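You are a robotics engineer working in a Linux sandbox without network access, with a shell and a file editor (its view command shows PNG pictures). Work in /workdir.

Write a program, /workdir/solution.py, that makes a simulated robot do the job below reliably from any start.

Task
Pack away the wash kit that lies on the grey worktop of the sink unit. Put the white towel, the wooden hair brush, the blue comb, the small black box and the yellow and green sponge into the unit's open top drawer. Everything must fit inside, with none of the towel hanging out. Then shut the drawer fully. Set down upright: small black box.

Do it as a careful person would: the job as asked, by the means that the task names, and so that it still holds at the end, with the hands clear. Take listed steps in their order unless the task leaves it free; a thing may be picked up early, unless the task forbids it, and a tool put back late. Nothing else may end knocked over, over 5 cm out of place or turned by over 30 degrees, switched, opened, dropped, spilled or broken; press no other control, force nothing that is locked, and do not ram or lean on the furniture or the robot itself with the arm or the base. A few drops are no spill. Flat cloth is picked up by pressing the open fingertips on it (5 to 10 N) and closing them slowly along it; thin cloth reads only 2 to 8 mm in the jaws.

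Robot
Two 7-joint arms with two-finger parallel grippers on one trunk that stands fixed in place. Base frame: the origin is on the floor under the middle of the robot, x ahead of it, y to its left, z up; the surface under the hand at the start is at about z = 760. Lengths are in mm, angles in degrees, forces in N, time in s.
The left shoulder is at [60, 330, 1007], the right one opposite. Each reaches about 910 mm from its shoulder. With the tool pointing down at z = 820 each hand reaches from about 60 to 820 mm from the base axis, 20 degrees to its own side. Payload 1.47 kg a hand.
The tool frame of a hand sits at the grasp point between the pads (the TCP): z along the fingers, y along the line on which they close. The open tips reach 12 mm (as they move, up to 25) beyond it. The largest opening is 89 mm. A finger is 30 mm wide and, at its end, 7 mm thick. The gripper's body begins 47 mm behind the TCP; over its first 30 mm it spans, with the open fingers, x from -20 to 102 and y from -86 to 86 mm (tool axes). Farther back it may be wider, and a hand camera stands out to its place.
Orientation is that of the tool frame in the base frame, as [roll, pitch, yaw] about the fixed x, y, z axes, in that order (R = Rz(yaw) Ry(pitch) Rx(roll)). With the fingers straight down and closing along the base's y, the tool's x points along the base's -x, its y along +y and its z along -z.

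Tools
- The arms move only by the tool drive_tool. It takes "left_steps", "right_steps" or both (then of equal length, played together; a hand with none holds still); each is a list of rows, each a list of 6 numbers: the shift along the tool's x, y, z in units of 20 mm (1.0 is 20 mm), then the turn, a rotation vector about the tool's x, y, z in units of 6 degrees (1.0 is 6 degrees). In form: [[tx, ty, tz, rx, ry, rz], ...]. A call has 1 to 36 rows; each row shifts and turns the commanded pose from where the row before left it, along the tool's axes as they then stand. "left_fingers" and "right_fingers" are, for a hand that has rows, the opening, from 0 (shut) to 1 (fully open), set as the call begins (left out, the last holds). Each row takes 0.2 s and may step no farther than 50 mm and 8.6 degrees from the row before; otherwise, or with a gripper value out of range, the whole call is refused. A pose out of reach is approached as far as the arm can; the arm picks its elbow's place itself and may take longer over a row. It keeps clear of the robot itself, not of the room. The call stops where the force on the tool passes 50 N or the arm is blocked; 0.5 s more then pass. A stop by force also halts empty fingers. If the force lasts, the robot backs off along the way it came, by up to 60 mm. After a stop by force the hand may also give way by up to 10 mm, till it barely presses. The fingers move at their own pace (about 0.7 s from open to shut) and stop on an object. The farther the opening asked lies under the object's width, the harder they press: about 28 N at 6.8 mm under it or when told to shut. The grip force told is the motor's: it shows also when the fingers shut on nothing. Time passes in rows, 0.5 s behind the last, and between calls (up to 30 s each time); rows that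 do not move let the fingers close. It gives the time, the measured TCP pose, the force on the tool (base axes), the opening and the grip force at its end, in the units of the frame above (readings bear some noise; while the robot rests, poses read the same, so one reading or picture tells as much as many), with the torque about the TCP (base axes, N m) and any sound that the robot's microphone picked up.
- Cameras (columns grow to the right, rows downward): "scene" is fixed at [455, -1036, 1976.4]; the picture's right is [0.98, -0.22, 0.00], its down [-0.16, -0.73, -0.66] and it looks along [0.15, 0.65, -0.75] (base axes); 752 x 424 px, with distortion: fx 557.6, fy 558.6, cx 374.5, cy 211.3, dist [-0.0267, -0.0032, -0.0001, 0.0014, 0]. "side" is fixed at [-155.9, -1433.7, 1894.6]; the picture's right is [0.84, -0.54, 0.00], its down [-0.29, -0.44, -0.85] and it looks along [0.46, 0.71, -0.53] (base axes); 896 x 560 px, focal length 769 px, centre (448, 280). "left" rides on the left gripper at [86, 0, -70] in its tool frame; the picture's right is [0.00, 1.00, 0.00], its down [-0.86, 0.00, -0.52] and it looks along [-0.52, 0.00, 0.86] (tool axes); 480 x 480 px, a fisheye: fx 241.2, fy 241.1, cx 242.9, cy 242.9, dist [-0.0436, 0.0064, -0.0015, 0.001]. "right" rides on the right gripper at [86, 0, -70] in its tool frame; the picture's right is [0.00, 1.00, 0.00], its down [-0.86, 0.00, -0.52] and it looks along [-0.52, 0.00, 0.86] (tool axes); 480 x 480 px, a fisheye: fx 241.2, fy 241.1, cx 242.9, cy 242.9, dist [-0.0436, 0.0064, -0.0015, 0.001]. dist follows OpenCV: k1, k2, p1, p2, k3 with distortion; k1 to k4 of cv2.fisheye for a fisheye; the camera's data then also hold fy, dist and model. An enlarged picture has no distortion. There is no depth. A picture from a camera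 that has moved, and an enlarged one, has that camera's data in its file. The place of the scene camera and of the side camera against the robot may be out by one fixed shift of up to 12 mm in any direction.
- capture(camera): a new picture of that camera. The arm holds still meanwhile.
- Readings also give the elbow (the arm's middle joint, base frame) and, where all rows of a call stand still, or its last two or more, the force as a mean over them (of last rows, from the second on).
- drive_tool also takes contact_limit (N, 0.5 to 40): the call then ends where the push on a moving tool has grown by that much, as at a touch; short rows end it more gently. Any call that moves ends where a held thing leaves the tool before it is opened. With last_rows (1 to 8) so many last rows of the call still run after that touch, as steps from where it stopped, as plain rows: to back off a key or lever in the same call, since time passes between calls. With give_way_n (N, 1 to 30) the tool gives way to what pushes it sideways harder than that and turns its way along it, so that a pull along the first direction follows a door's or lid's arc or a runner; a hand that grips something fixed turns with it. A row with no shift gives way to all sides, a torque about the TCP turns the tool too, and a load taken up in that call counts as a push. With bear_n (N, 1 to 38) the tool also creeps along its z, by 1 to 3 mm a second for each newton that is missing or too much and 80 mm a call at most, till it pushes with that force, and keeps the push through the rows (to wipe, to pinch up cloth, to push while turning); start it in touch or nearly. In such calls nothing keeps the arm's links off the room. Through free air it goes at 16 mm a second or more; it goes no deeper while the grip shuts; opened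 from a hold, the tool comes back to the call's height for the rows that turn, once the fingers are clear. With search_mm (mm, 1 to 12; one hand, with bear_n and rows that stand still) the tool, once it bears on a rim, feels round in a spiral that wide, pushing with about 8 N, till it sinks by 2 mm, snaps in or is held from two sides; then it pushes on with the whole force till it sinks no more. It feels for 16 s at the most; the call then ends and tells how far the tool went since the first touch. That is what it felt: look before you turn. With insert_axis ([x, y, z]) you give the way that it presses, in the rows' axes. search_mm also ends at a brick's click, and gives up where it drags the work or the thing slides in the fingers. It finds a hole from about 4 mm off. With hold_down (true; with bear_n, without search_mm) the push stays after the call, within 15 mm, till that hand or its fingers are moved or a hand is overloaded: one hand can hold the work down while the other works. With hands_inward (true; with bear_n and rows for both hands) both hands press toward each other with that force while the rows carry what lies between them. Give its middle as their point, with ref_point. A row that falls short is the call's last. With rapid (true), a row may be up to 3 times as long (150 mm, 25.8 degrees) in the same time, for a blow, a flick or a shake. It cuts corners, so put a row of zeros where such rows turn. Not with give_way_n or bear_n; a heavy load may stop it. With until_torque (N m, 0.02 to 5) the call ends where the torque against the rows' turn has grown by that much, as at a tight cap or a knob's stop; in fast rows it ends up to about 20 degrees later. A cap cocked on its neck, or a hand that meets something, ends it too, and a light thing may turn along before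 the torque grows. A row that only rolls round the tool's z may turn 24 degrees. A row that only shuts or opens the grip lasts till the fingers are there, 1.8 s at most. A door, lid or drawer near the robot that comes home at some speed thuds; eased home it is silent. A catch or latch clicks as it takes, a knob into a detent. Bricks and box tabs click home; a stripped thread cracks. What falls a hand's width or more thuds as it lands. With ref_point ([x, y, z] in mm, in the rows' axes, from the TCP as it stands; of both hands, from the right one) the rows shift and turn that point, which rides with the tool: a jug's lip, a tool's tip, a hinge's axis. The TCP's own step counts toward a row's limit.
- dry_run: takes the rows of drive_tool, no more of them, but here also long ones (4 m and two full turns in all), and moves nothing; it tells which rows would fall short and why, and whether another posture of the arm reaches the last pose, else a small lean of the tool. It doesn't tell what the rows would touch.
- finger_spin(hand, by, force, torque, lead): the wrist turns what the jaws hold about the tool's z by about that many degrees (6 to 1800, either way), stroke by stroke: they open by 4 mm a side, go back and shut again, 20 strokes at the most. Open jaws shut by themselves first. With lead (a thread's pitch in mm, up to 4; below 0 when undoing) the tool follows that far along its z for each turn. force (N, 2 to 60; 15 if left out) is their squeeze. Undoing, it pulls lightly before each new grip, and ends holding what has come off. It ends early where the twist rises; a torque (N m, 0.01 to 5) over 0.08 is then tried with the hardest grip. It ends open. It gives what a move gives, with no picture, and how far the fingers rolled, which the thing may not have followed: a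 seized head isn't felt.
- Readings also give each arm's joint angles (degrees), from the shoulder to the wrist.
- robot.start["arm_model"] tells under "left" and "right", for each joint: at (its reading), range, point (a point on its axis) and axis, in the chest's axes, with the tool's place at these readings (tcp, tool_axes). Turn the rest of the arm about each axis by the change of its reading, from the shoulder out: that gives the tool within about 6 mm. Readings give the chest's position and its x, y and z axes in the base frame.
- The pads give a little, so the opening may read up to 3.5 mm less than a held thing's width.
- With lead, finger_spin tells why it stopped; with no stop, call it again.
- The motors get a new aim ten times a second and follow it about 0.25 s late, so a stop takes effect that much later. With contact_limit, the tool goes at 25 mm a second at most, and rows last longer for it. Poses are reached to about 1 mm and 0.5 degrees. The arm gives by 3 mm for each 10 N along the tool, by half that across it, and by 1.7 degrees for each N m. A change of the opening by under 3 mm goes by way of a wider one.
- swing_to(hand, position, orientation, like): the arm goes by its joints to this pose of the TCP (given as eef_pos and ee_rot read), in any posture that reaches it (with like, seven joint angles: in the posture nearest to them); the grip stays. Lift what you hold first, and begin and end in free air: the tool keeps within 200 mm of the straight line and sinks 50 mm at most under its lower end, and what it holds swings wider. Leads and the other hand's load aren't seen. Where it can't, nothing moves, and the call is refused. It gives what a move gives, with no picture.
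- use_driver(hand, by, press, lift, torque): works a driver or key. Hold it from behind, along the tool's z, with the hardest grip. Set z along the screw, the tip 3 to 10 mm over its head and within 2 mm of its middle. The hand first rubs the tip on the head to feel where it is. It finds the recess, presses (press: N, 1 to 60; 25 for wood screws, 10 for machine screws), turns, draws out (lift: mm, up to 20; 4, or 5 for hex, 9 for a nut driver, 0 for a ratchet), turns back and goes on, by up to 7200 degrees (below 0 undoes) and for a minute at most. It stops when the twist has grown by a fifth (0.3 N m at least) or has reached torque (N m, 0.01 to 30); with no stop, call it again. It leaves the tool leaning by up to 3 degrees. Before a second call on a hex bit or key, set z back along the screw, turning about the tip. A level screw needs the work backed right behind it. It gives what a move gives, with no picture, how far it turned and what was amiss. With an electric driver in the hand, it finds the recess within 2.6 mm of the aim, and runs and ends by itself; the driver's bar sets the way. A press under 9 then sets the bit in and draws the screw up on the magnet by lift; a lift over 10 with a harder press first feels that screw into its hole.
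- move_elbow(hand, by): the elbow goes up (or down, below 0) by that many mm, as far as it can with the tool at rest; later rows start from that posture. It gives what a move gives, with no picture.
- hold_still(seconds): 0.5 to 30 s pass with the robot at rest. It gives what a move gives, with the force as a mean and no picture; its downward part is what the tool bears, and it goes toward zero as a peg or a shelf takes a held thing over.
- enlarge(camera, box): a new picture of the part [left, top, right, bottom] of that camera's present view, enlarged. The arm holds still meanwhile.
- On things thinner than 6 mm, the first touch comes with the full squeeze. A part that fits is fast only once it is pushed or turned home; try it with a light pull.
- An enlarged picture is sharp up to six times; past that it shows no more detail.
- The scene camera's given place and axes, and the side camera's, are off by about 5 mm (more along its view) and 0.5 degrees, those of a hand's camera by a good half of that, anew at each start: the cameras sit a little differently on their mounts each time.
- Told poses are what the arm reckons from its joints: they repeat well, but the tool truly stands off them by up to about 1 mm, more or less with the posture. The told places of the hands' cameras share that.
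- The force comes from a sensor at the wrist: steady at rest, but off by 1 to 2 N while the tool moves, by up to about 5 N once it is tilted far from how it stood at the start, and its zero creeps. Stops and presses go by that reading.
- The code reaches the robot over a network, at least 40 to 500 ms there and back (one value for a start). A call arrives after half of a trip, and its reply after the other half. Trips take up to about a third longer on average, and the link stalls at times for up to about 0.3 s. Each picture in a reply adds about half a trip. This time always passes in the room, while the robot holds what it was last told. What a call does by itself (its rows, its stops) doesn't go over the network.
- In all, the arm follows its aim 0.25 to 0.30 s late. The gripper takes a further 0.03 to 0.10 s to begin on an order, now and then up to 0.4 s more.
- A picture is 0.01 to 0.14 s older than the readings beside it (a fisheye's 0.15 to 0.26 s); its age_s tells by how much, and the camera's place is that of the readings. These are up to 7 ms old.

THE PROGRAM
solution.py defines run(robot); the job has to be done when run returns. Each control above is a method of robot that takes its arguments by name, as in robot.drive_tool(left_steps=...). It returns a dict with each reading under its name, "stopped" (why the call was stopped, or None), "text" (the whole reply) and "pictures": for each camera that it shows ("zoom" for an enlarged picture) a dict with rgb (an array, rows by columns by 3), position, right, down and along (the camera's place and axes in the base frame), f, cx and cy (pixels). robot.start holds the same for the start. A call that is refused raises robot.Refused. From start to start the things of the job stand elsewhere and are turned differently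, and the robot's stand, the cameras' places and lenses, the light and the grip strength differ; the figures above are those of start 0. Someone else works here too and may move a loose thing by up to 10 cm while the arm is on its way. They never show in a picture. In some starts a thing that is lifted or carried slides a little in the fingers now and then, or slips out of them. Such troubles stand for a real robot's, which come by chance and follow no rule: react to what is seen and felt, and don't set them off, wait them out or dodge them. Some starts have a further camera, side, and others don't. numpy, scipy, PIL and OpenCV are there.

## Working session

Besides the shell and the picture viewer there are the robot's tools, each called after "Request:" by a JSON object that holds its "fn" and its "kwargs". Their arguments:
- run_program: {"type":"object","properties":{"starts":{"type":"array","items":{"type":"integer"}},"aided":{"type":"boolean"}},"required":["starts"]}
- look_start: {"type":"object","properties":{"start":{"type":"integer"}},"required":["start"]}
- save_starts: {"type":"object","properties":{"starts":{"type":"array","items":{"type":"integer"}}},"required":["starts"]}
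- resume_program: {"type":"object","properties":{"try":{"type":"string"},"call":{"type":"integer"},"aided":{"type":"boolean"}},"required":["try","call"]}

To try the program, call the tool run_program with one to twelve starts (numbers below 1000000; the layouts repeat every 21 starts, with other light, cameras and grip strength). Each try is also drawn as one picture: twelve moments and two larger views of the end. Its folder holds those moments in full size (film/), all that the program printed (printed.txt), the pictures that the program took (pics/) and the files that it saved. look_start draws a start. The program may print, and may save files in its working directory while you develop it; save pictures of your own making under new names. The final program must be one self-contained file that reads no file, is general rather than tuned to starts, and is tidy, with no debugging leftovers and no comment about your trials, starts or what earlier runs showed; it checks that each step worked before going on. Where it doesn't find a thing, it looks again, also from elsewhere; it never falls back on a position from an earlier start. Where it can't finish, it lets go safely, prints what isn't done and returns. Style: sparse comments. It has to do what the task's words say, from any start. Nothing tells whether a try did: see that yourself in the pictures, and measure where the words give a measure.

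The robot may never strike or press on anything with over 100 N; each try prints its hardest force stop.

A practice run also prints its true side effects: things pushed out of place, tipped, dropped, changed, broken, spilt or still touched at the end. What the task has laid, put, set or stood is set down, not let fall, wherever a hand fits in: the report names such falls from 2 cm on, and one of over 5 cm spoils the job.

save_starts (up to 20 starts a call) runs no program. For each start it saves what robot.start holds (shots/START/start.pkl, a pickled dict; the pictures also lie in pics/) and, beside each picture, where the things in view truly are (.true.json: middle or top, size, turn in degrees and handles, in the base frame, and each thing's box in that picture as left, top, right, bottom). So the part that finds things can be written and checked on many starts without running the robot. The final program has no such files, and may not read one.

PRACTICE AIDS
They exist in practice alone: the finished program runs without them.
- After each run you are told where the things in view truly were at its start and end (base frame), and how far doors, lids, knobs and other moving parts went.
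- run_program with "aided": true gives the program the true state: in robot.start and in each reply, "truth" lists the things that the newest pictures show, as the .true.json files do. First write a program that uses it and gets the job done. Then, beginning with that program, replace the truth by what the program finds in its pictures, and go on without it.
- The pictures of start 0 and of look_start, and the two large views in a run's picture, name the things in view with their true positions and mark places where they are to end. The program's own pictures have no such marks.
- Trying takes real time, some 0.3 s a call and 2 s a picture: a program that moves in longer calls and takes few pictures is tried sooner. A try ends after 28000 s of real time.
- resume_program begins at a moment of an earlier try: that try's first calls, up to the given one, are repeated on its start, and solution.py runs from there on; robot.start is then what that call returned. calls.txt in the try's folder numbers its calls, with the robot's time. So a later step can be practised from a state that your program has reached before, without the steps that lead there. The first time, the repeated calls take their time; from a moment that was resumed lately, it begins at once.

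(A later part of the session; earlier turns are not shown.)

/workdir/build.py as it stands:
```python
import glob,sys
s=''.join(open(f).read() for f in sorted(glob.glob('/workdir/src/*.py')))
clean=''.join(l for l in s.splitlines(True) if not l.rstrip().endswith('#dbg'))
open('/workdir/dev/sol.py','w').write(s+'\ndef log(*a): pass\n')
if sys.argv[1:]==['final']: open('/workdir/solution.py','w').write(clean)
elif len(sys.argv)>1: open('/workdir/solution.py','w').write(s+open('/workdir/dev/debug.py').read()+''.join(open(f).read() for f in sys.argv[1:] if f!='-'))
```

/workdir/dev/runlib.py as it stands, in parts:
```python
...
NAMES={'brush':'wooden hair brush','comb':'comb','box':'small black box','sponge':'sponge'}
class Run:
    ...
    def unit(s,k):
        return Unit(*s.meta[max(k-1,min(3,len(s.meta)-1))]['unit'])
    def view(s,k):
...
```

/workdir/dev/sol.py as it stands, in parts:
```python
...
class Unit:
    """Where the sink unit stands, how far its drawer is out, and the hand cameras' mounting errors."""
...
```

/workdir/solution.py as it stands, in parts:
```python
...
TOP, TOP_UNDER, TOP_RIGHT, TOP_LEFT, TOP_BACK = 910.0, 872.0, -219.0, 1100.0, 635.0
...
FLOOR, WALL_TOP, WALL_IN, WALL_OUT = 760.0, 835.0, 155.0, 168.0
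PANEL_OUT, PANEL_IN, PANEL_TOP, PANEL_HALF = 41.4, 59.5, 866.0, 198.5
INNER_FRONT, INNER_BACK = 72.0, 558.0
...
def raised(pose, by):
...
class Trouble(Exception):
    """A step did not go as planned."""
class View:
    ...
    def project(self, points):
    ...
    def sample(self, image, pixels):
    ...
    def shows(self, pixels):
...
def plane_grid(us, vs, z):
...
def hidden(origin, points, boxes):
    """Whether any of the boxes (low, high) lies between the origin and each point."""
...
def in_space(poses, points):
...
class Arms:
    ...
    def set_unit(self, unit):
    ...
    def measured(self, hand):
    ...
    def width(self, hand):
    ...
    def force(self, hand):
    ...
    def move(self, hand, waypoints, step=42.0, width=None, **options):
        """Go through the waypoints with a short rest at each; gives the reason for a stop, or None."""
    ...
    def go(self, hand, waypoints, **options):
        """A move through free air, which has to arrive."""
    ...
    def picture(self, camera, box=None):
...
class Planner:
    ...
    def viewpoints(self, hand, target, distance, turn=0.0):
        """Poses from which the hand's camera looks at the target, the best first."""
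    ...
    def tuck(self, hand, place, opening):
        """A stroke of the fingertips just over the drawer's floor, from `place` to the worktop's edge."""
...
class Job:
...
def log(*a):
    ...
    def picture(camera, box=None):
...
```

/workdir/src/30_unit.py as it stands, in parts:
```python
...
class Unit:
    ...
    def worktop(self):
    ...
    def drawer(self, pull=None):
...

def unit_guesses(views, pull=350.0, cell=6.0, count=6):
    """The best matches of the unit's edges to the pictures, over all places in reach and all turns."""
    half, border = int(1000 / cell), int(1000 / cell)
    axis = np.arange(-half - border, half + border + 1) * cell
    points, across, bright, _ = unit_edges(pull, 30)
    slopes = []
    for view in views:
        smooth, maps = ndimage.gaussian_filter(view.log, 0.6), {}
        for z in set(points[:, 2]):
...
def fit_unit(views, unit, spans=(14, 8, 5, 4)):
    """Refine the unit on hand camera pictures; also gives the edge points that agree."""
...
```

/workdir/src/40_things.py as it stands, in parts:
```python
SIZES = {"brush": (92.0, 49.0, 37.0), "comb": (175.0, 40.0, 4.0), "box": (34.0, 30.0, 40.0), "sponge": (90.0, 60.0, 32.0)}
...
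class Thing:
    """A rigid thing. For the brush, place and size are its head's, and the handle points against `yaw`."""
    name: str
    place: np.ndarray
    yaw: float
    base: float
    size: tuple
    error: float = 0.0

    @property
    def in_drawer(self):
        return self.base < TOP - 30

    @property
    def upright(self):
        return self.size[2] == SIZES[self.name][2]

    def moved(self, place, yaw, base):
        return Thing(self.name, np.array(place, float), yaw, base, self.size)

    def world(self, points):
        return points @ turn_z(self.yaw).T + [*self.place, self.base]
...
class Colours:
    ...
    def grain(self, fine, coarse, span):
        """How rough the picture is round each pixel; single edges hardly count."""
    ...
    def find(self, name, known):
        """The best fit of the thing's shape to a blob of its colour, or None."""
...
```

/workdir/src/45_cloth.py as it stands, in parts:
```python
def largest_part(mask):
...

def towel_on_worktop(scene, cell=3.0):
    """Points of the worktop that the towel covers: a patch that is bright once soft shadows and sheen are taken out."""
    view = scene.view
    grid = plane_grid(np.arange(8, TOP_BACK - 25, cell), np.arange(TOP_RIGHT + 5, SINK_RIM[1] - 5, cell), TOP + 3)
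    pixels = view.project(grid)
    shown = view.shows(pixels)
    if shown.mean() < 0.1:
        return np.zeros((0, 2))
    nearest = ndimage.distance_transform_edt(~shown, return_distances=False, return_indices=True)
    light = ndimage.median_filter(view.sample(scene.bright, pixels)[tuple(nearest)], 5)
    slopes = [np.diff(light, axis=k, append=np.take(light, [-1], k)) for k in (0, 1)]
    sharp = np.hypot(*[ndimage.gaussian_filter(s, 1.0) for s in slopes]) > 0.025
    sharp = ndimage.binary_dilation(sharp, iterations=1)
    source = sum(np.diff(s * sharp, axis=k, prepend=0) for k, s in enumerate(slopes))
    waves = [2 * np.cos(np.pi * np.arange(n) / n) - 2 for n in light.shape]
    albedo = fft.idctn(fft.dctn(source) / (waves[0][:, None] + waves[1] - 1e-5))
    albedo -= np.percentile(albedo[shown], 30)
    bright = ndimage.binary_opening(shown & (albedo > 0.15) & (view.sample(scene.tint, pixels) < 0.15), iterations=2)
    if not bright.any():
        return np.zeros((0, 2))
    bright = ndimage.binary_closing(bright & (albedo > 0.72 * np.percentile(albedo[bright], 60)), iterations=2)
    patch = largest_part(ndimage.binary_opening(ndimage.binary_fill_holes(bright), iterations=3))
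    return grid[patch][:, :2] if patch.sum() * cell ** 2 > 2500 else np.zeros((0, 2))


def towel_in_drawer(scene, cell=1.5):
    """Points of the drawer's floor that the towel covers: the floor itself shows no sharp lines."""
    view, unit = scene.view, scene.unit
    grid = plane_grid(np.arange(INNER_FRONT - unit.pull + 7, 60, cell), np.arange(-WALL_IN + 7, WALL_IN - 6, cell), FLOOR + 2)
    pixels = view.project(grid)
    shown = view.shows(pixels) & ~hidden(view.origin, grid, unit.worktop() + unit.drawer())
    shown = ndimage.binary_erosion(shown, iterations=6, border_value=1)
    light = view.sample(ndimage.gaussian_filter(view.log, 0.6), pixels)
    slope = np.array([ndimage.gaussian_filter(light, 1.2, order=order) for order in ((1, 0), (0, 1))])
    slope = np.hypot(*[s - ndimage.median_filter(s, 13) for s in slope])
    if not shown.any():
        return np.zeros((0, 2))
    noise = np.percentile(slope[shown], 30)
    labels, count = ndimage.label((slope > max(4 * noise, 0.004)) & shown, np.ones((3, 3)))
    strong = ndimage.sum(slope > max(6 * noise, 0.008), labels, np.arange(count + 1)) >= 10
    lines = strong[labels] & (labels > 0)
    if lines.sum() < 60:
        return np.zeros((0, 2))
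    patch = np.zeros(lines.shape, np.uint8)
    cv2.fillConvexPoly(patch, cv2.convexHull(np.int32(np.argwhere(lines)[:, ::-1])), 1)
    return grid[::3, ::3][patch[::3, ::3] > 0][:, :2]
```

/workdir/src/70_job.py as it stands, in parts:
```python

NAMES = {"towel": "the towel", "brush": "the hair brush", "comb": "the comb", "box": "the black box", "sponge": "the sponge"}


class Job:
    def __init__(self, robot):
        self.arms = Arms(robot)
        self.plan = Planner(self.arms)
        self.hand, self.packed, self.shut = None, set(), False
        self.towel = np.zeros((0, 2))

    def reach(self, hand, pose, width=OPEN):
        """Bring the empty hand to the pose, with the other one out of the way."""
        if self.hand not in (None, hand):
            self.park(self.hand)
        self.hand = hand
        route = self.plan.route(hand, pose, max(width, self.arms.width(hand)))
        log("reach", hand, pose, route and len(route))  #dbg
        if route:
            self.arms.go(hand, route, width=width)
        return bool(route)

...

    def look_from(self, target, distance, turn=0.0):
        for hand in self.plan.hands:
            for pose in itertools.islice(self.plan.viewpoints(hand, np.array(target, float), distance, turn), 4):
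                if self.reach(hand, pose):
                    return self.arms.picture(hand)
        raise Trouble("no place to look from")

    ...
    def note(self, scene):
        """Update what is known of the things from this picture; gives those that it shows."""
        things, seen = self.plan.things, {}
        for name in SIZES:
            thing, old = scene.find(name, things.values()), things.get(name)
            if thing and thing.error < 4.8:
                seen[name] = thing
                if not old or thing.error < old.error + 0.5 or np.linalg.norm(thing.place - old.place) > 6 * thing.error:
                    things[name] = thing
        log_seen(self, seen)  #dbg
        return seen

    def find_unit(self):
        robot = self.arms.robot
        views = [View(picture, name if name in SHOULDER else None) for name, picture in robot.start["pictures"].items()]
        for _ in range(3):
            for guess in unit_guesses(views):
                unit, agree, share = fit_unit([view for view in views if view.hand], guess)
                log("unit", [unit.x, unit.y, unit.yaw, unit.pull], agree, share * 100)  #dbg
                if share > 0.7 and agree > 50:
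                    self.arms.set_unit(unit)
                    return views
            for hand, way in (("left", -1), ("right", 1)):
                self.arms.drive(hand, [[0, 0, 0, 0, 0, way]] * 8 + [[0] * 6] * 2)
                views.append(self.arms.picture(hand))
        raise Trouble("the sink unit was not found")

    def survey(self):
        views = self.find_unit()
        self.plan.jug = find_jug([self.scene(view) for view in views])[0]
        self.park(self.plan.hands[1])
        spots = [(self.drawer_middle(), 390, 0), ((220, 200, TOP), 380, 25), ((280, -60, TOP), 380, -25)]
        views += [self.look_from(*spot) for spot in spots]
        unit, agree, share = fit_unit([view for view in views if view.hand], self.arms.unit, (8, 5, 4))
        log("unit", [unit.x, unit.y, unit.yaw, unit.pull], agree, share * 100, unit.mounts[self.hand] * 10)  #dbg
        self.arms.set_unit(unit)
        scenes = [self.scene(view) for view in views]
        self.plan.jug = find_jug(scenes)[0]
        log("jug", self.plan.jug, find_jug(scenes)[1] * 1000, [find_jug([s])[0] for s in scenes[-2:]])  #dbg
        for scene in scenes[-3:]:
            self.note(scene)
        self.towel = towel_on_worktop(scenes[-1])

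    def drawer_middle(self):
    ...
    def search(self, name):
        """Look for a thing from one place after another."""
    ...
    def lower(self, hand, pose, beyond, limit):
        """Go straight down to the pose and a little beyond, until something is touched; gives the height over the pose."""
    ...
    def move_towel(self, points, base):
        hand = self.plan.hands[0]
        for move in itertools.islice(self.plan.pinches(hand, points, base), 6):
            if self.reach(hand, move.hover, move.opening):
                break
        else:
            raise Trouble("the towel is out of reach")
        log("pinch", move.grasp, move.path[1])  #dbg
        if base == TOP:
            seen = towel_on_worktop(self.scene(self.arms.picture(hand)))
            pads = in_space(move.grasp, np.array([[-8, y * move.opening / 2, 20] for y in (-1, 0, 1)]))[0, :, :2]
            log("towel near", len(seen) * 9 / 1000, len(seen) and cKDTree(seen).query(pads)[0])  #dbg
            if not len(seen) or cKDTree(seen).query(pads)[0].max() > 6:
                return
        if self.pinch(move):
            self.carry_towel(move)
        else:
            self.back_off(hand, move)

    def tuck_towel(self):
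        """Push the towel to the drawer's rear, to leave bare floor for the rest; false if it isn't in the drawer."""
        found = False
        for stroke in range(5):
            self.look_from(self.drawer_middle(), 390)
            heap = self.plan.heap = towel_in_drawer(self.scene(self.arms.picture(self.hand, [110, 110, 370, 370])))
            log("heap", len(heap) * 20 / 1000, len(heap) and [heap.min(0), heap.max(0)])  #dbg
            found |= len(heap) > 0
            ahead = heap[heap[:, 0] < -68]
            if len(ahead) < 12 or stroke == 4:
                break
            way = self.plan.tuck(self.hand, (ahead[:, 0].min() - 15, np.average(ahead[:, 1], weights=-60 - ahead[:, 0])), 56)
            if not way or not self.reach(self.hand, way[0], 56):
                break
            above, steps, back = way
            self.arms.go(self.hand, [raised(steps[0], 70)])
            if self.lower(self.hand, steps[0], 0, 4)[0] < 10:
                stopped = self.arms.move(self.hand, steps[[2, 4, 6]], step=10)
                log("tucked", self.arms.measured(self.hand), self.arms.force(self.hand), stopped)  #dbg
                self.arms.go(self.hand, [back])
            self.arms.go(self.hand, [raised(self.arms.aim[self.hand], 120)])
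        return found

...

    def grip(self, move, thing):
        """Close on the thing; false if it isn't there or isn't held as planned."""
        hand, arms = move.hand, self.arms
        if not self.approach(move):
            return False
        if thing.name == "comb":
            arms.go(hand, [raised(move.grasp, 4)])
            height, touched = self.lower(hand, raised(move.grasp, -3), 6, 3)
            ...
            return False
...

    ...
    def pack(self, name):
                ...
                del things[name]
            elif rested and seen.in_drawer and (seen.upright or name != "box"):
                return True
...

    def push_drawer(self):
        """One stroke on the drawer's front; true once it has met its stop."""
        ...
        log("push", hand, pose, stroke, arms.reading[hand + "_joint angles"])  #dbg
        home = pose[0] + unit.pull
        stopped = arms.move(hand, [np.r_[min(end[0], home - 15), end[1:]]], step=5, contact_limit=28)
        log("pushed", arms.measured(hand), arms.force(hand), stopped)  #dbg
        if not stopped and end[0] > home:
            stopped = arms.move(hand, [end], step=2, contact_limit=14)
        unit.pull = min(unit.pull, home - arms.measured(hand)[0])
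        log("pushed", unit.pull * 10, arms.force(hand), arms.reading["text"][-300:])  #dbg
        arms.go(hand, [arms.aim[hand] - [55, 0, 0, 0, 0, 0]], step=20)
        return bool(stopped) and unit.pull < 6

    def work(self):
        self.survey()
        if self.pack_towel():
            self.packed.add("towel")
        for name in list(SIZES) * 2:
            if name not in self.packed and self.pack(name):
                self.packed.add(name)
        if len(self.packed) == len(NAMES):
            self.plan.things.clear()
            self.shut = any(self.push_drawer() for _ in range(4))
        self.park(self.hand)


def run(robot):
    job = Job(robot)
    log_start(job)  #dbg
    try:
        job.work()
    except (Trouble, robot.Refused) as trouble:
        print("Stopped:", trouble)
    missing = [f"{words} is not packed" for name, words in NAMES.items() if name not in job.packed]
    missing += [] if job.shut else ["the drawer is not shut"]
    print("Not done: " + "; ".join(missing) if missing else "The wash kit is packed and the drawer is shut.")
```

```bash
cd /workdir && python3 - <<'EOF'
p='/workdir/src/45_cloth.py'
s=open(p).read()
s=s.replace("def towel_on_worktop(scene, cell=3.0):","def towel_on_worktop(scene, strict=0.72, cell=3.0):").replace("albedo > 0.72 * np","albedo > strict * np")
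s=s[:s.index("def towel_in_drawer")]+'''def towel_in_drawer(scene, empty, cell=3.0):
    """Points of the drawer's floor that the towel covers, and points of its rim with anything on them.

    The towel is warmer in tint and rougher than the empty drawer was.
    """
    unit = scene.unit
    front = INNER_FRONT - unit.pull
    layers = [(s.view, s.unit.pull, ndimage.gaussian_filter(s.red - s.blue, 2.0), np.log(s.grain(0.7, 1.6, 11) + 0.001),
               ndimage.gaussian_filter(s.bright, 1.5)) for s in (scene, empty)]

    def change(points):
        values, shown = [], True
        for view, pull, *maps in layers:
            pixels = view.project(points + [unit.pull - pull, 0, 0])
            shown = shown & view.shows(pixels) & ~hidden(view.origin, points, unit.worktop() + unit.drawer())
            values.append(np.array([view.sample(layer, pixels) for layer in maps]))
        return *(values[0] - values[1]), shown

    grid = plane_grid(np.arange(front + 4, 60, cell), np.arange(-WALL_IN + 4, WALL_IN - 3, cell), FLOOR + 2)
    warmer, rougher, _, shown = change(grid)
    if shown.mean() < 0.2:
        raise Trouble("the drawer is hidden")
    cast = np.percentile(warmer[shown], 25)
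    patch = ndimage.binary_opening(shown & ((warmer - cast) / 0.03 + rougher.clip(0, 1) / 1.5 > 0.75), iterations=2)
    patch = largest_part(ndimage.binary_fill_holes(patch))
    wall, us, vs = (WALL_IN + WALL_OUT) / 2, np.arange(front, -12, cell), np.arange(-WALL_IN, WALL_IN, cell)
    rims = [plane_grid(us, [side * wall], WALL_TOP + 2) for side in (-1, 1)]
    rims.append(plane_grid([(PANEL_OUT + PANEL_IN) / 2 - unit.pull], vs, PANEL_TOP + 2))
    over = []
    for rim in rims:
        warmer, _, _, shown = change(rim.reshape(-1, 3))
        over += list(rim.reshape(-1, 3)[ndimage.binary_opening(shown & (warmer - cast > 0.02), np.ones(6))])
        log("rim", np.percentile((warmer - cast)[shown], [10, 50, 90, 100]) * 1000 if shown.any() else None)  #dbg
    return grid[patch][:, :2] if patch.sum() * cell ** 2 > 600 else np.zeros((0, 2)), over
'''
open(p,'w').write(s)

p='/workdir/src/70_job.py'
s=open(p).read()
s=s.replace('''        self.hand = hand
        route = self.plan.route(''','''        self.hand = hand
        if np.abs(self.arms.aim[hand] - pose).max() < 0.5 and abs(self.arms.width(hand) - width) < 3:
            return True
        route = self.plan.route(''')
s=s.replace("scene.find(name, things.values())","scene.find(name, things)")
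s=s.replace('''            for guess in unit_guesses(views):
                unit, agree, share = fit_unit([view for view in views if view.hand], guess)
                log("unit", [unit.x, unit.y, unit.yaw, unit.pull], agree, share * 100)  #dbg
                if share > 0.7 and agree > 50:
                    self.arms.set_unit(unit)
                    return views
''','''            fits = [fit_unit([view for view in views if view.hand], guess) for guess in unit_guesses(views)]
            unit, agree, share = max(fits, key=lambda fit: fit[1])
            log("unit", [unit.x, unit.y, unit.yaw, unit.pull], agree, share * 100)  #dbg
            if share > 0.55 and agree > 80:
                self.arms.set_unit(unit)
                return views
''')
s=s.replace('''        spots = [(self.drawer_middle(), 390, 0), ((220, 200, TOP), 380, 25), ((280, -60, TOP), 380, -25)]
        views += [self.look_from(*spot) for spot in spots]
''','''        views.append(self.look_from(self.drawer_middle(), 390))
        self.empty_drawer = self.arms.picture(self.hand, DRAWER_ZOOM)
        views += [self.look_from((220, 200, TOP), 380, 25), self.look_from((280, -60, TOP), 380, -25)]
''')
s=s.replace('''    def look_from(self, target, distance, turn=0.0):
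        for hand in self.plan.hands:
            for pose in itertools.islice(self.plan.viewpoints(hand, np.array(target, float), distance, turn), 4):
                if self.reach(hand, pose):
                    return self.arms.picture(hand)
''','''    def look_from(self, target, distance, turn=0.0, zoom=None):
        for hand in self.plan.hands:
            for pose in itertools.islice(self.plan.viewpoints(hand, np.array(target, float), distance, turn), 4):
                if self.reach(hand, pose):
                    return self.arms.picture(hand, zoom)
''')
s=s.replace('''        self.towel = np.zeros((0, 2))

''','''        self.towel, self.empty_drawer = np.zeros((0, 2)), None

''')
s=s.replace('''"sponge": "the sponge"}
''','''"sponge": "the sponge"}
DRAWER_ZOOM = [110, 110, 370, 370]
''')
s=s.replace('''            seen = towel_on_worktop(self.scene(self.arms.picture(hand)))
            pads = in_space(move.grasp, np.array([[-8, y * move.opening / 2, 20] for y in (-1, 0, 1)]))[0, :, :2]
            log("towel near", len(seen) * 9 / 1000, len(seen) and cKDTree(seen).query(pads)[0])  #dbg
            if not len(seen) or cKDTree(seen).query(pads)[0].max() > 6:
                return
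''','''            seen = towel_on_worktop(self.scene(self.arms.picture(hand)), strict=0)
            pads = in_space(move.grasp, np.array([[-8, y * move.opening / 2, 20] for y in (-1, 1)]))[0, :, :2]
            if not len(seen) or min(cv2.pointPolygonTest(cv2.convexHull(np.float32(seen)), tuple(pad), True) for pad in pads) < -6:
                log("towel not under the hand", len(seen) * 9 / 1000)  #dbg
                return
''')
a=s.index("    def tuck_towel"); b=s.index("    def grip(")
s=s[:a]+'''    def look_into_drawer(self):
        """The drawer from above, and whether anything lies over its rim."""
        scene = self.scene(self.look_from(self.drawer_middle(), 390, zoom=DRAWER_ZOOM))
        self.plan.heap, over = towel_in_drawer(scene, self.scene(self.empty_drawer))
        log("heap", len(self.plan.heap) * 9 / 1000, len(self.plan.heap) and [self.plan.heap.min(0), self.plan.heap.max(0)], len(over))  #dbg
        return scene, len(over) > 0

    def tuck_towel(self):
        """One stroke that pushes the towel to the drawer's rear, to leave bare floor for the rest; false if none is due."""
        hand, ahead = self.hand, self.plan.heap[self.plan.heap[:, 0] < -68]
        if len(ahead) < 30:
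            return False
        way = self.plan.tuck(hand, (ahead[:, 0].min() - 15, np.average(ahead[:, 1], weights=-60 - ahead[:, 0])), 56)
        if not way or not self.reach(hand, way[0], 56):
            return False
        _, steps, back = way
        self.arms.go(hand, [raised(steps[0], 70)])
        if self.lower(hand, steps[0], 0, 4)[0] < 10:
            stopped = self.arms.move(hand, steps[[2, 4, 6]], step=10)
            log("tucked", self.arms.measured(hand), self.arms.force(hand), stopped)  #dbg
            self.arms.go(hand, [back])
        self.arms.go(hand, [raised(self.arms.aim[hand], 120)])
        return True

    def pack_towel(self):
        for attempt in range(7):
            if len(self.towel):
                self.move_towel(self.towel, TOP)
            middle = self.towel.mean(0) if len(self.towel) else (200, 100 * (-1) ** attempt)
            self.towel = towel_on_worktop(self.scene(self.look_from((*np.multiply(middle, 0.8), TOP), 400)))
            log("towel left", len(self.towel) * 9 / 1000)  #dbg
            if len(self.towel):
                continue
            over_rim = self.look_into_drawer()[1]
            if len(self.plan.heap) and over_rim:
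                self.move_towel(self.plan.heap, FLOOR)
            elif len(self.plan.heap):
                for _ in range(3):
                    if not self.tuck_towel():
                        break
                    self.look_into_drawer()
                return True
        return False

'''+s[b:]
a=s.index("        home = pose[0] + unit.pull"); b=s.index("def run(robot)")
s=s[:a]+'''        home = pose[0] + unit.pull
        stopped = arms.move(hand, [np.r_[min(end[0], home - 15), end[1:]]], step=5, contact_limit=28)
        log("pushed", arms.measured(hand), arms.force(hand), stopped)  #dbg
        if not stopped and end[0] > home:
            stopped = arms.move(hand, [end + [6, 0, 0, 0, 0, 0]], step=2, contact_limit=14)
        unit.pull = float(np.clip(home - arms.measured(hand)[0], 0, unit.pull))
        log("pushed", unit.pull * 10, arms.force(hand), arms.reading["text"][-300:])  #dbg
        arms.go(hand, [np.r_[max(before[0], arms.aim[hand][0] - 110), before[1:]]], step=20)
        return bool(stopped) and unit.pull < 6

    def inspect(self):
        """Keep as packed only what shows in the drawer as it should be."""
        scene, over_rim = self.look_into_drawer()
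        seen = self.note(scene)
        if over_rim:
            self.packed.discard("towel")
        for name in self.packed - {"towel"}:
            thing = seen.get(name) or self.search(name)
            if not thing or not thing.stowed:
                self.packed.discard(name)

    def work(self):
        self.survey()
        for _ in range(3):
            for name in NAMES:
                if name not in self.packed and (self.pack_towel() if name == "towel" else self.pack(name)):
                    self.packed.add(name)
            self.inspect()
            if len(self.packed) == len(NAMES):
                self.plan.things.clear()
                self.shut = any(self.push_drawer() for _ in range(4))
                return


'''+s[b:]
s=s.replace("elif rested and seen.in_drawer and (seen.upright or name != \"box\"):","elif rested and seen.stowed:")
s=s.replace('''        for name in self.packed - {"towel"}:
''','''        for name in [name for name in SIZES if name in self.packed]:
''')
open(p,'w').write(s)
p='/workdir/src/40_things.py'
s=open(p).read()
s=s.replace('''    def moved(self''','''    @property
    def stowed(self):
        return self.in_drawer and (self.upright or self.name != "box")

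    def moved(self''')
open(p,'w').write(s)
p='/workdir/src/30_unit.py'
s=open(p).read()
s=s.replace("cell=6.0, count=6","cell=6.0, count=4")
open(p,'w').write(s)
EOF
python3 build.py - && python3 -m pyflakes solution.py 2>/dev/null | head; sed -n 1,12p dev/runlib.py | grep -n "min(3"
```

```text
(no output)
```

```bash
cd /workdir/dev && python3 - <<'EOF'
p='runlib.py'
s=open(p).read()
s=s.replace("return Unit(*s.meta[max(k-1,min(3,len(s.meta)-1))]['unit'])","first=next((i for i,m in enumerate(s.meta) if m['unit'][0]!=s.meta[0]['unit'][0]),0)\n        return Unit(*s.meta[max(k-1,first)]['unit'])")
open(p,'w').write(s)
EOF
```

```text
(no output)
```

Request:
{"fn": "run_program", "kwargs": {"starts": [0,1,3], "aided": true}}

```text
start 0: the program ran to its end; ended at 444 s after 248 calls; force stops 0; side effects: wide comb tipped; picture: runs/008_start0/film.png
truly, at the start (base frame, mm): white neck towel middle [874.0, -497.0, 913.0], its own corners [[707.0, -394.0, 920.0], [699.0, -569.0, 913.0], [1031.0, -585.0, 920.0], [1039.0, -411.0, 913.0]], 100% lying open; top wash unit drawer inside top [541.0, -380.0, 760.0], turned -90.0 degrees; wooden hair brush middle [802.0, -318.0, 928.0], turned -159.0 degrees; comb middle [786.0, -240.0, 912.0], turned 180.0 degrees; sponge middle [892.0, -163.0, 926.0]; small black box middle [871.0, -57.0, 930.0], turned -128.0 degrees; top wash unit drawer middle [476.0, -380.0, 780.0], slid to 350.0 (shut 0.0, open 475.0)
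truly, at the end (base frame, mm): 
truly, parts that move: top wash unit drawer slides from 0 (shut) to 475 (open) mm: 350 at the start, 350 to 350 on the way, 350 at the end; second wash unit drawer slides from 0 (shut) to 475 (open) mm: 0 at the start, 0 to 0 on the way, 0 at the end; third wash unit drawer slides from 0 (shut) to 475 (open) mm: 0 at the start, 0 to 0 on the way, 0 at the end; tap lever turns from 0 (shut) to 40 (open) degrees: -0 at the start, -0 to -0 on the way, -0 at the end; tap spout turns from 0 (shut) to 60 (open) degrees: 0 at the start, 0 to 0 on the way, 0 at the end
Not done: the hair brush is not packed; the drawer is not shut

start 1: the program ran to its end; ended at 373 s after 178 calls; force stops 0; side effects: none; picture: runs/008_start1/film.png
truly, at the start (base frame, mm): white neck towel middle [898.0, 196.0, 913.0], its own corners [[708.0, 151.0, 920.0], [826.0, 22.0, 913.0], [1072.0, 246.0, 920.0], [954.0, 374.0, 913.0]], 100% lying open; top wash unit drawer inside top [581.0, 43.0, 760.0], turned -45.0 degrees; wooden hair brush middle [808.0, 407.0, 928.0], turned 64.0 degrees; comb middle [555.0, 353.0, 912.0], turned -111.0 degrees; sponge middle [601.0, 177.0, 926.0]; small black box middle [715.0, 483.0, 930.0], turned 0.0 degrees; top wash unit drawer middle [535.0, -2.0, 780.0], slid to 350.0 (shut 0.0, open 475.0)
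truly, at the end (base frame, mm): white neck towel middle [896.0, 318.0, 779.0], its own corners [[769.0, 320.0, 762.0], [870.0, 257.0, 762.0], [948.0, 314.0, 762.0], [848.0, 325.0, 762.0]], 29% lying open; wooden hair brush middle [753.0, 143.0, 778.0], turned -45.0 degrees; comb middle [818.0, 205.0, 761.0], turned 135.0 degrees; sponge middle [706.0, 302.0, 776.0]; small black box middle [649.0, 249.0, 779.0], turned -45.0 degrees; top wash unit drawer middle [783.0, 245.0, 780.0], slid to 0.0 (shut 0.0, open 475.0); second wash unit drawer middle [783.0, 245.0, 636.0], slid to 0.0 (shut 0.0, open 475.0)
truly, parts that move: top wash unit drawer slides from 0 (shut) to 475 (open) mm: 350 at the start, -0 to 350 on the way, 0 at the end; second wash unit drawer slides from 0 (shut) to 475 (open) mm: 0 at the start, 0 to 0 on the way, 0 at the end; third wash unit drawer slides from 0 (shut) to 475 (open) mm: 0 at the start, 0 to 0 on the way, 0 at the end; tap lever turns from 0 (shut) to 40 (open) degrees: -0 at the start, -0 to -0 on the way, -0 at the end; tap spout turns from 0 (shut) to 60 (open) degrees: 0 at the start, 0 to 0 on the way, 0 at the end; right wash unit sink cupboard door turns from 0 (shut) to 94 (open) degrees: 0 at the start, 0 to 0 on the way, 0 at the end
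The wash kit is packed and the drawer is shut.

start 3: the program ran to its end; ended at 495 s after 303 calls; force stops 0; side effects: none; picture: runs/008_start3/film.png
truly, at the start (base frame, mm): white neck towel middle [597.0, 924.0, 913.0], its own corners [[494.0, 757.0, 920.0], [669.0, 749.0, 913.0], [684.0, 1081.0, 920.0], [511.0, 1089.0, 913.0]], 100% lying open; top wash unit drawer inside top [480.0, 591.0, 760.0], turned 0.0 degrees; wooden hair brush middle [421.0, 841.0, 928.0], turned 77.0 degrees; comb middle [295.0, 888.0, 912.0], turned 93.0 degrees; sponge middle [189.0, 807.0, 926.0]; small black box middle [209.0, 682.0, 930.0], turned 58.0 degrees; top wash unit drawer middle [480.0, 527.0, 780.0], slid to 350.0 (shut 0.0, open 475.0)
truly, at the end (base frame, mm): white neck towel middle [510.0, 649.0, 780.0], its own corners [[399.0, 609.0, 774.0], [539.0, 594.0, 770.0], [546.0, 682.0, 762.0], [486.0, 638.0, 762.0]], 32% lying open; top wash unit drawer inside top [480.0, 591.0, 760.0], turned 0.0 degrees; wooden hair brush middle [531.0, 435.0, 778.0], turned 2.0 degrees; comb middle [532.0, 514.0, 761.0], turned 0.0 degrees; sponge middle [385.0, 515.0, 776.0]; small black box middle [377.0, 438.0, 779.0], turned -1.0 degrees; top wash unit drawer middle [480.0, 527.0, 780.0], slid to 350.0 (shut 0.0, open 475.0)
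truly, parts that move: top wash unit drawer slides from 0 (shut) to 475 (open) mm: 350 at the start, 350 to 350 on the way, 350 at the end; second wash unit drawer slides from 0 (shut) to 475 (open) mm: 0 at the start, 0 to 0 on the way, 0 at the end; third wash unit drawer slides from 0 (shut) to 475 (open) mm: 0 at the start, 0 to 0 on the way, 0 at the end
Not done: the black box is not packed; the drawer is not shut
```

```bash
cd /workdir/runs && cat > ../dev/L <<'EOF'
#!/bin/bash
# L run.start : the log without routine lines
f=$(ls -d /workdir/runs/$(printf %03d ${1%.*})_start${1#*.})
grep -v -E " (reach|rim) " $f/log.txt | cut -c1-${2:-190}
EOF
chmod +x ../dev/L; ../dev/L 8.0
```

```text
  0.0 unit (575 -381 0.0 349) 344 76
  0.0 park left 1
 26.6 unit (576 -382 -0.2 350) 568 77 (3.0 25 -43 1.6 2.3 -2.6)
 26.6 jug (532 263) 63 ((532 255) (532 255))
 26.6 seen#4 brush(185 48 201) e3.4 d(2 -0 -0) | comb(208 142 181) e2.8 d(-0 -1 1)
 26.6 seen#4 brush(184 43 206) e4.0 d(1 -6 5) | box(293 324 142) e1.5 d(0 -2 -0) | sponge(316 218 152) e1.7 d(1 -2 -1)
 26.6 seen#4 brush(184 49 197) e3.5 d(1 0 -4) | sponge(314 217 154) e4.2 d(-0 -3 1)
 33.3 pinch (259 -112 939 -12 25 0.0) (259 -112 1181 -12 50 0.0)
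 41.5 lower -0.4 (-0.4 0.3 1.1) 62 stopped in row 9 (right hand): the force on the tool changed by as muc
 55.6 pinched (258 -112 942 -12 25 0.0) 84 (0.1 0.1 8.3)
 70.1 towel carried (-71 1.5 813 -0.1 35 0.3) 52 (-0.6 0.7 1.5) None
 77.1 towel left 0.0
 80.2 heap 21 ((-187 -88) (11 74)) 0
 89.1 lower 0.0 (-0.2 0.4 0.3) 56 
 93.6 tucked (-70 -25 790 -0.1 35 0.2) (-0.3 0.7 0.3) None
 98.8 heap 22 ((-109 -115) (53 89)) 0
107.5 lower 0.0 (-0.3 0.6 0.0) 56 
110.5 tucked (-70 -36 790 0.0 34 0.1) (-0.3 0.8 -0.1) None
115.6 heap 20 ((-94 -124) (50 89)) 0
124.2 lower 0.0 (-0.3 0.4 -0.3) 56 
127.3 tucked (-69 -39 789 0.3 35 -0.1) (-0.5 0.5 -0.1) None
132.4 heap 20 ((-85 -124) (50 89)) 0
135.9 seen#11 brush(184 48 199) e2.1 d(1 -1 -3) | comb(208 139 0.9) e2.5 d(-1 -4 1) | sponge(314 217 153) e1.6 d(-1 -4 -0)
138.6 move brush (190 50 944 19 15 0.0) 75 (-190 -89 794 90 15 0.0)
148.1 grip brush (0.8 2.6 -1.2 0.0 -0.4 0.1) 50 28 (-0.6 0.6 -0.1)
154.6 carried (-190 -90 938 90 15 -0.1) 0.0 20 (-0.1 0.7 -1.5) stopped in row 23 (right hand): the held thing left the tool; the commanded pose is now the measured one
158.0 seen#13 brush(-116 -80 186) e4.0 d(-4 4 1)
163.4 seen#14 brush(-104 -85 185) e2.6 d(7 -1 1)
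163.4 no move brush
174.3 seen#15 comb(209 141 -0.2) e1.5 d(-0 -2 -0) | box(293 324 142) e1.3 d(-0 -3 0) | sponge(314 217 153) e1.5 d(-1 -3 0)
177.3 move comb (212 141 938 -0.2 20 0.0) 66 (128 20 938 0.0 20 0.0)
185.8 lower -1.0 (-0.7 1.1 0.6) 66 stopped in row 7 (right hand): the force on the tool changed by as muc
188.5 grip comb (-0.2 -0.3 0.4 -0.4 0.2 0.2) 40 28 (-0.3 0.8 -0.4)
192.3 carried (128 20 967 -0.2 20 0.1) 40 28 (-0.4 1.0 -0.5) None
196.3 lower 0.6 (-0.7 1.0 0.2) 40 stopped in row 9 (right hand): the force on the tool changed by as muc
199.3 seen#17 comb(126 19 0.2) e1.5 d(-1 -2 -0) | sponge(313 216 154) e1.8 d(-1 -4 1)
202.6 seen#18 comb(126 19 180) e1.3 d(-1 -1 0)
204.6 move comb (126 19 934 0.3 0.0 0.0) 66 (-182 -52 784 -90 0.0 0.0)
213.0 lower -1.2 (-0.7 0.8 0.5) 66 stopped in row 6 (right hand): the force on the tool changed by as muc
216.3 grip comb (-0.3 -0.0 0.2 -0.1 -0.2 -0.1) 40 28 (-0.7 0.8 -0.1)
221.6 carried (-72 -22 965 -70 -0.1 0.5) 0.0 20 (-0.9 -0.3 0.4) stopped in row 16 (right hand): the held thing left the tool; the commanded pose is now the measured one
224.9 seen#20 comb(-76 -29 151) e2.6 d(2 1 0)
228.2 seen#21 brush(-106 -84 182) e2.8 d(6 1 -2) | comb(-73 -33 150) e2.5 d(6 -3 -2)
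230.8 move comb (-116 -7.9 792 -30 0.0 0.0) 66 (-182 -2.0 784 -90 0.0 0.0)
239.6 lower -6.0 (-0.8 0.5 0.0) 66 
242.0 seen#22 brush(-105 -83 182) e3.0 d(6 1 -2) | comb(-74 -32 149) e2.9 d(4 -2 -2)
245.6 move comb (-117 -6.7 788 -31 0.0 0.0) 66 (-182 -2.0 784 -90 0.0 0.0)
254.3 lower -5.4 (-0.7 0.6 0.1) 66 stopped in row 7 (right hand): the force on the tool changed by as muc
257.5 grip comb (0.7 1.1 -3.7 -0.1 -0.2 -0.1) 39 28 (-0.8 0.7 -0.4)
260.7 carried (-117 -5.6 911 -31 0.1 0.0) 0.0 23 (-0.6 0.7 -0.3) stopped in row 13 (right hand): the held thing left the tool; the commanded pose is now the measured one
264.1 seen#24 comb(-113 5.1 114) e2.2 d(-5 -2 -3)
266.9 seen#25 brush(-145 -93 186) e4.7 d(-34 -9 3) | comb(-109 9.1 116) e3.0 d(-1 1 0)
269.2 move comb (-109 9.1 784 -64 0.0 0.0) 66 (-122 38 784 -90 0.0 0.0)
277.8 lower -1.8 (-0.6 0.4 0.2) 66 stopped in row 6 (right hand): the force on the tool changed by as muc
281.0 grip comb (-0.7 -0.1 -0.2 -0.2 -0.2 0.0) 40 28 (-0.5 0.4 -0.3)
287.8 carried (-123 39 903 -89 0.1 0.2) 40 28 (-0.3 0.5 -0.6) None
295.4 lower 0.1 (-0.3 0.4 0.4) 40 stopped in row 8 (right hand): the force on the tool changed by as muc
298.5 seen#27 brush(-110 -82 183) e2.5 d(1 3 0) | comb(-123 35 91) e1.5 d(-0 1 0)
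305.5 seen#28 box(293 324 142) e1.2 d(0 -2 -0)
305.5 seen#29 box(294 323 142) e0.8 d(1 -3 -0)
308.6 move box (288 315 943 52 50 0.0) 60 (65 20 943 0.0 50 0.0)
317.2 grip box (0.9 -1.5 -2.0 -0.5 0.0 0.4) 34 28 (-0.2 0.9 -0.2)
322.9 carried (65 19 972 0.0 50 0.1) 34 28 (-0.5 0.9 -1.0) None
327.1 lower -1.9 (-0.5 1.0 -0.2) 34 stopped in row 9 (right hand): the force on the tool changed by as muc
330.3 seen#31 box(77 17 90) e1.0 d(-0 -2 0) | sponge(313 216 154) e2.5 d(-1 -4 1)
330.3 seen#32 box(77 17 89) e0.5 d(-1 -2 0)
334.2 seen#33 box(77 18 89) e1.0 d(-1 -1 0)
334.2 seen#34 box(76 17 89) e0.5 d(-2 -2 -0)
336.9 move box (76 17 941 -1.1 0.0 0.0) 60 (-190 100 791 90 0.0 0.0)
345.8 grip box (0.1 0.1 -0.5 -0.0 -0.1 -0.1) 34 28 (-0.4 0.6 -0.6)
352.8 carried (-191 99 908 90 -0.1 0.1) 34 28 (-0.4 0.6 -0.8) None
360.4 lower -1.1 (-0.6 0.7 0.0) 34 stopped in row 8 (right hand): the force on the tool changed by as muc
363.5 seen#36 comb(-117 31 93) e3.9 | box(-189 97 180) e0.8
363.5 seen#37 comb(-114 27 92) e4.7 | box(-189 97 -0.2) e0.4
371.0 seen#38 sponge(313 220 -26) e1.7
372.8 move sponge (290 231 940 -26 45 0.0) 86 (49 20 940 0.0 45 0.0)
382.2 grip sponge (-0.0 2.4 2.1 -0.2 0.2 0.3) 46 6.6 (-1.7 1.2 1.9)
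387.6 carried (49 21 971 0.1 45 0.2) 45 6.2 (-0.7 1.0 -0.8) None
391.6 lower 1.1 (-1.4 0.6 2.4) 46 stopped in row 8 (right hand): the force on the tool changed by as muc
395.0 seen#40 sponge(79 20 0.2) e1.5
398.0 seen#41 box(-190 99 -1.2) e1.7 | sponge(79 20 0.1) e1.4
398.0 move sponge (79 20 936 0.1 0.0 0.0) 86 (-212 24 786 -30 0.0 0.0)
408.4 grip sponge (0.2 -0.0 0.9 0.0 0.1 0.1) 46 8.3 (-1.0 0.8 4.0)
414.8 carried (-213 24 902 -30 0.2 0.0) 46 7.7 (-0.1 0.6 -0.4) None
422.2 lower 1.2 (-0.5 0.9 2.3) 46 stopped in row 7 (right hand): the force on the tool changed by as muc
425.6 seen#43 comb(-123 33 -90) e1.8 | box(-192 98 1.7) e2.7 | sponge(-212 22 150) e1.2
428.7 heap 27 ((-163 -127) (50 86)) 0
428.7 seen#44 brush(-112 -81 185) e3.4 | comb(-123 32 -90) e2.1 | box(-192 98 -0.4) e1.3 | sponge(-213 22 150) e1.6
432.7 seen#45 brush(-105 -87 184) e2.6 | comb(-125 34 91) e2.3 | sponge(-213 22 151) e3.4
432.7 no move brush
440.4 heap 27 ((-163 -127) (53 86)) 0
440.4 seen#46 brush(-112 -81 184) e3.4 | comb(-123 32 90) e2.0 | box(-192 97 180) e1.2 | sponge(-213 22 150) e1.5
440.4 no move brush
440.4 heap 27 ((-163 -124) (53 89)) 0
440.4 seen#47 brush(-112 -80 186) e3.3 | comb(-123 32 90) e2.3 | box(-192 98 180) e1.2 | sponge(-213 22 150) e1.6
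```

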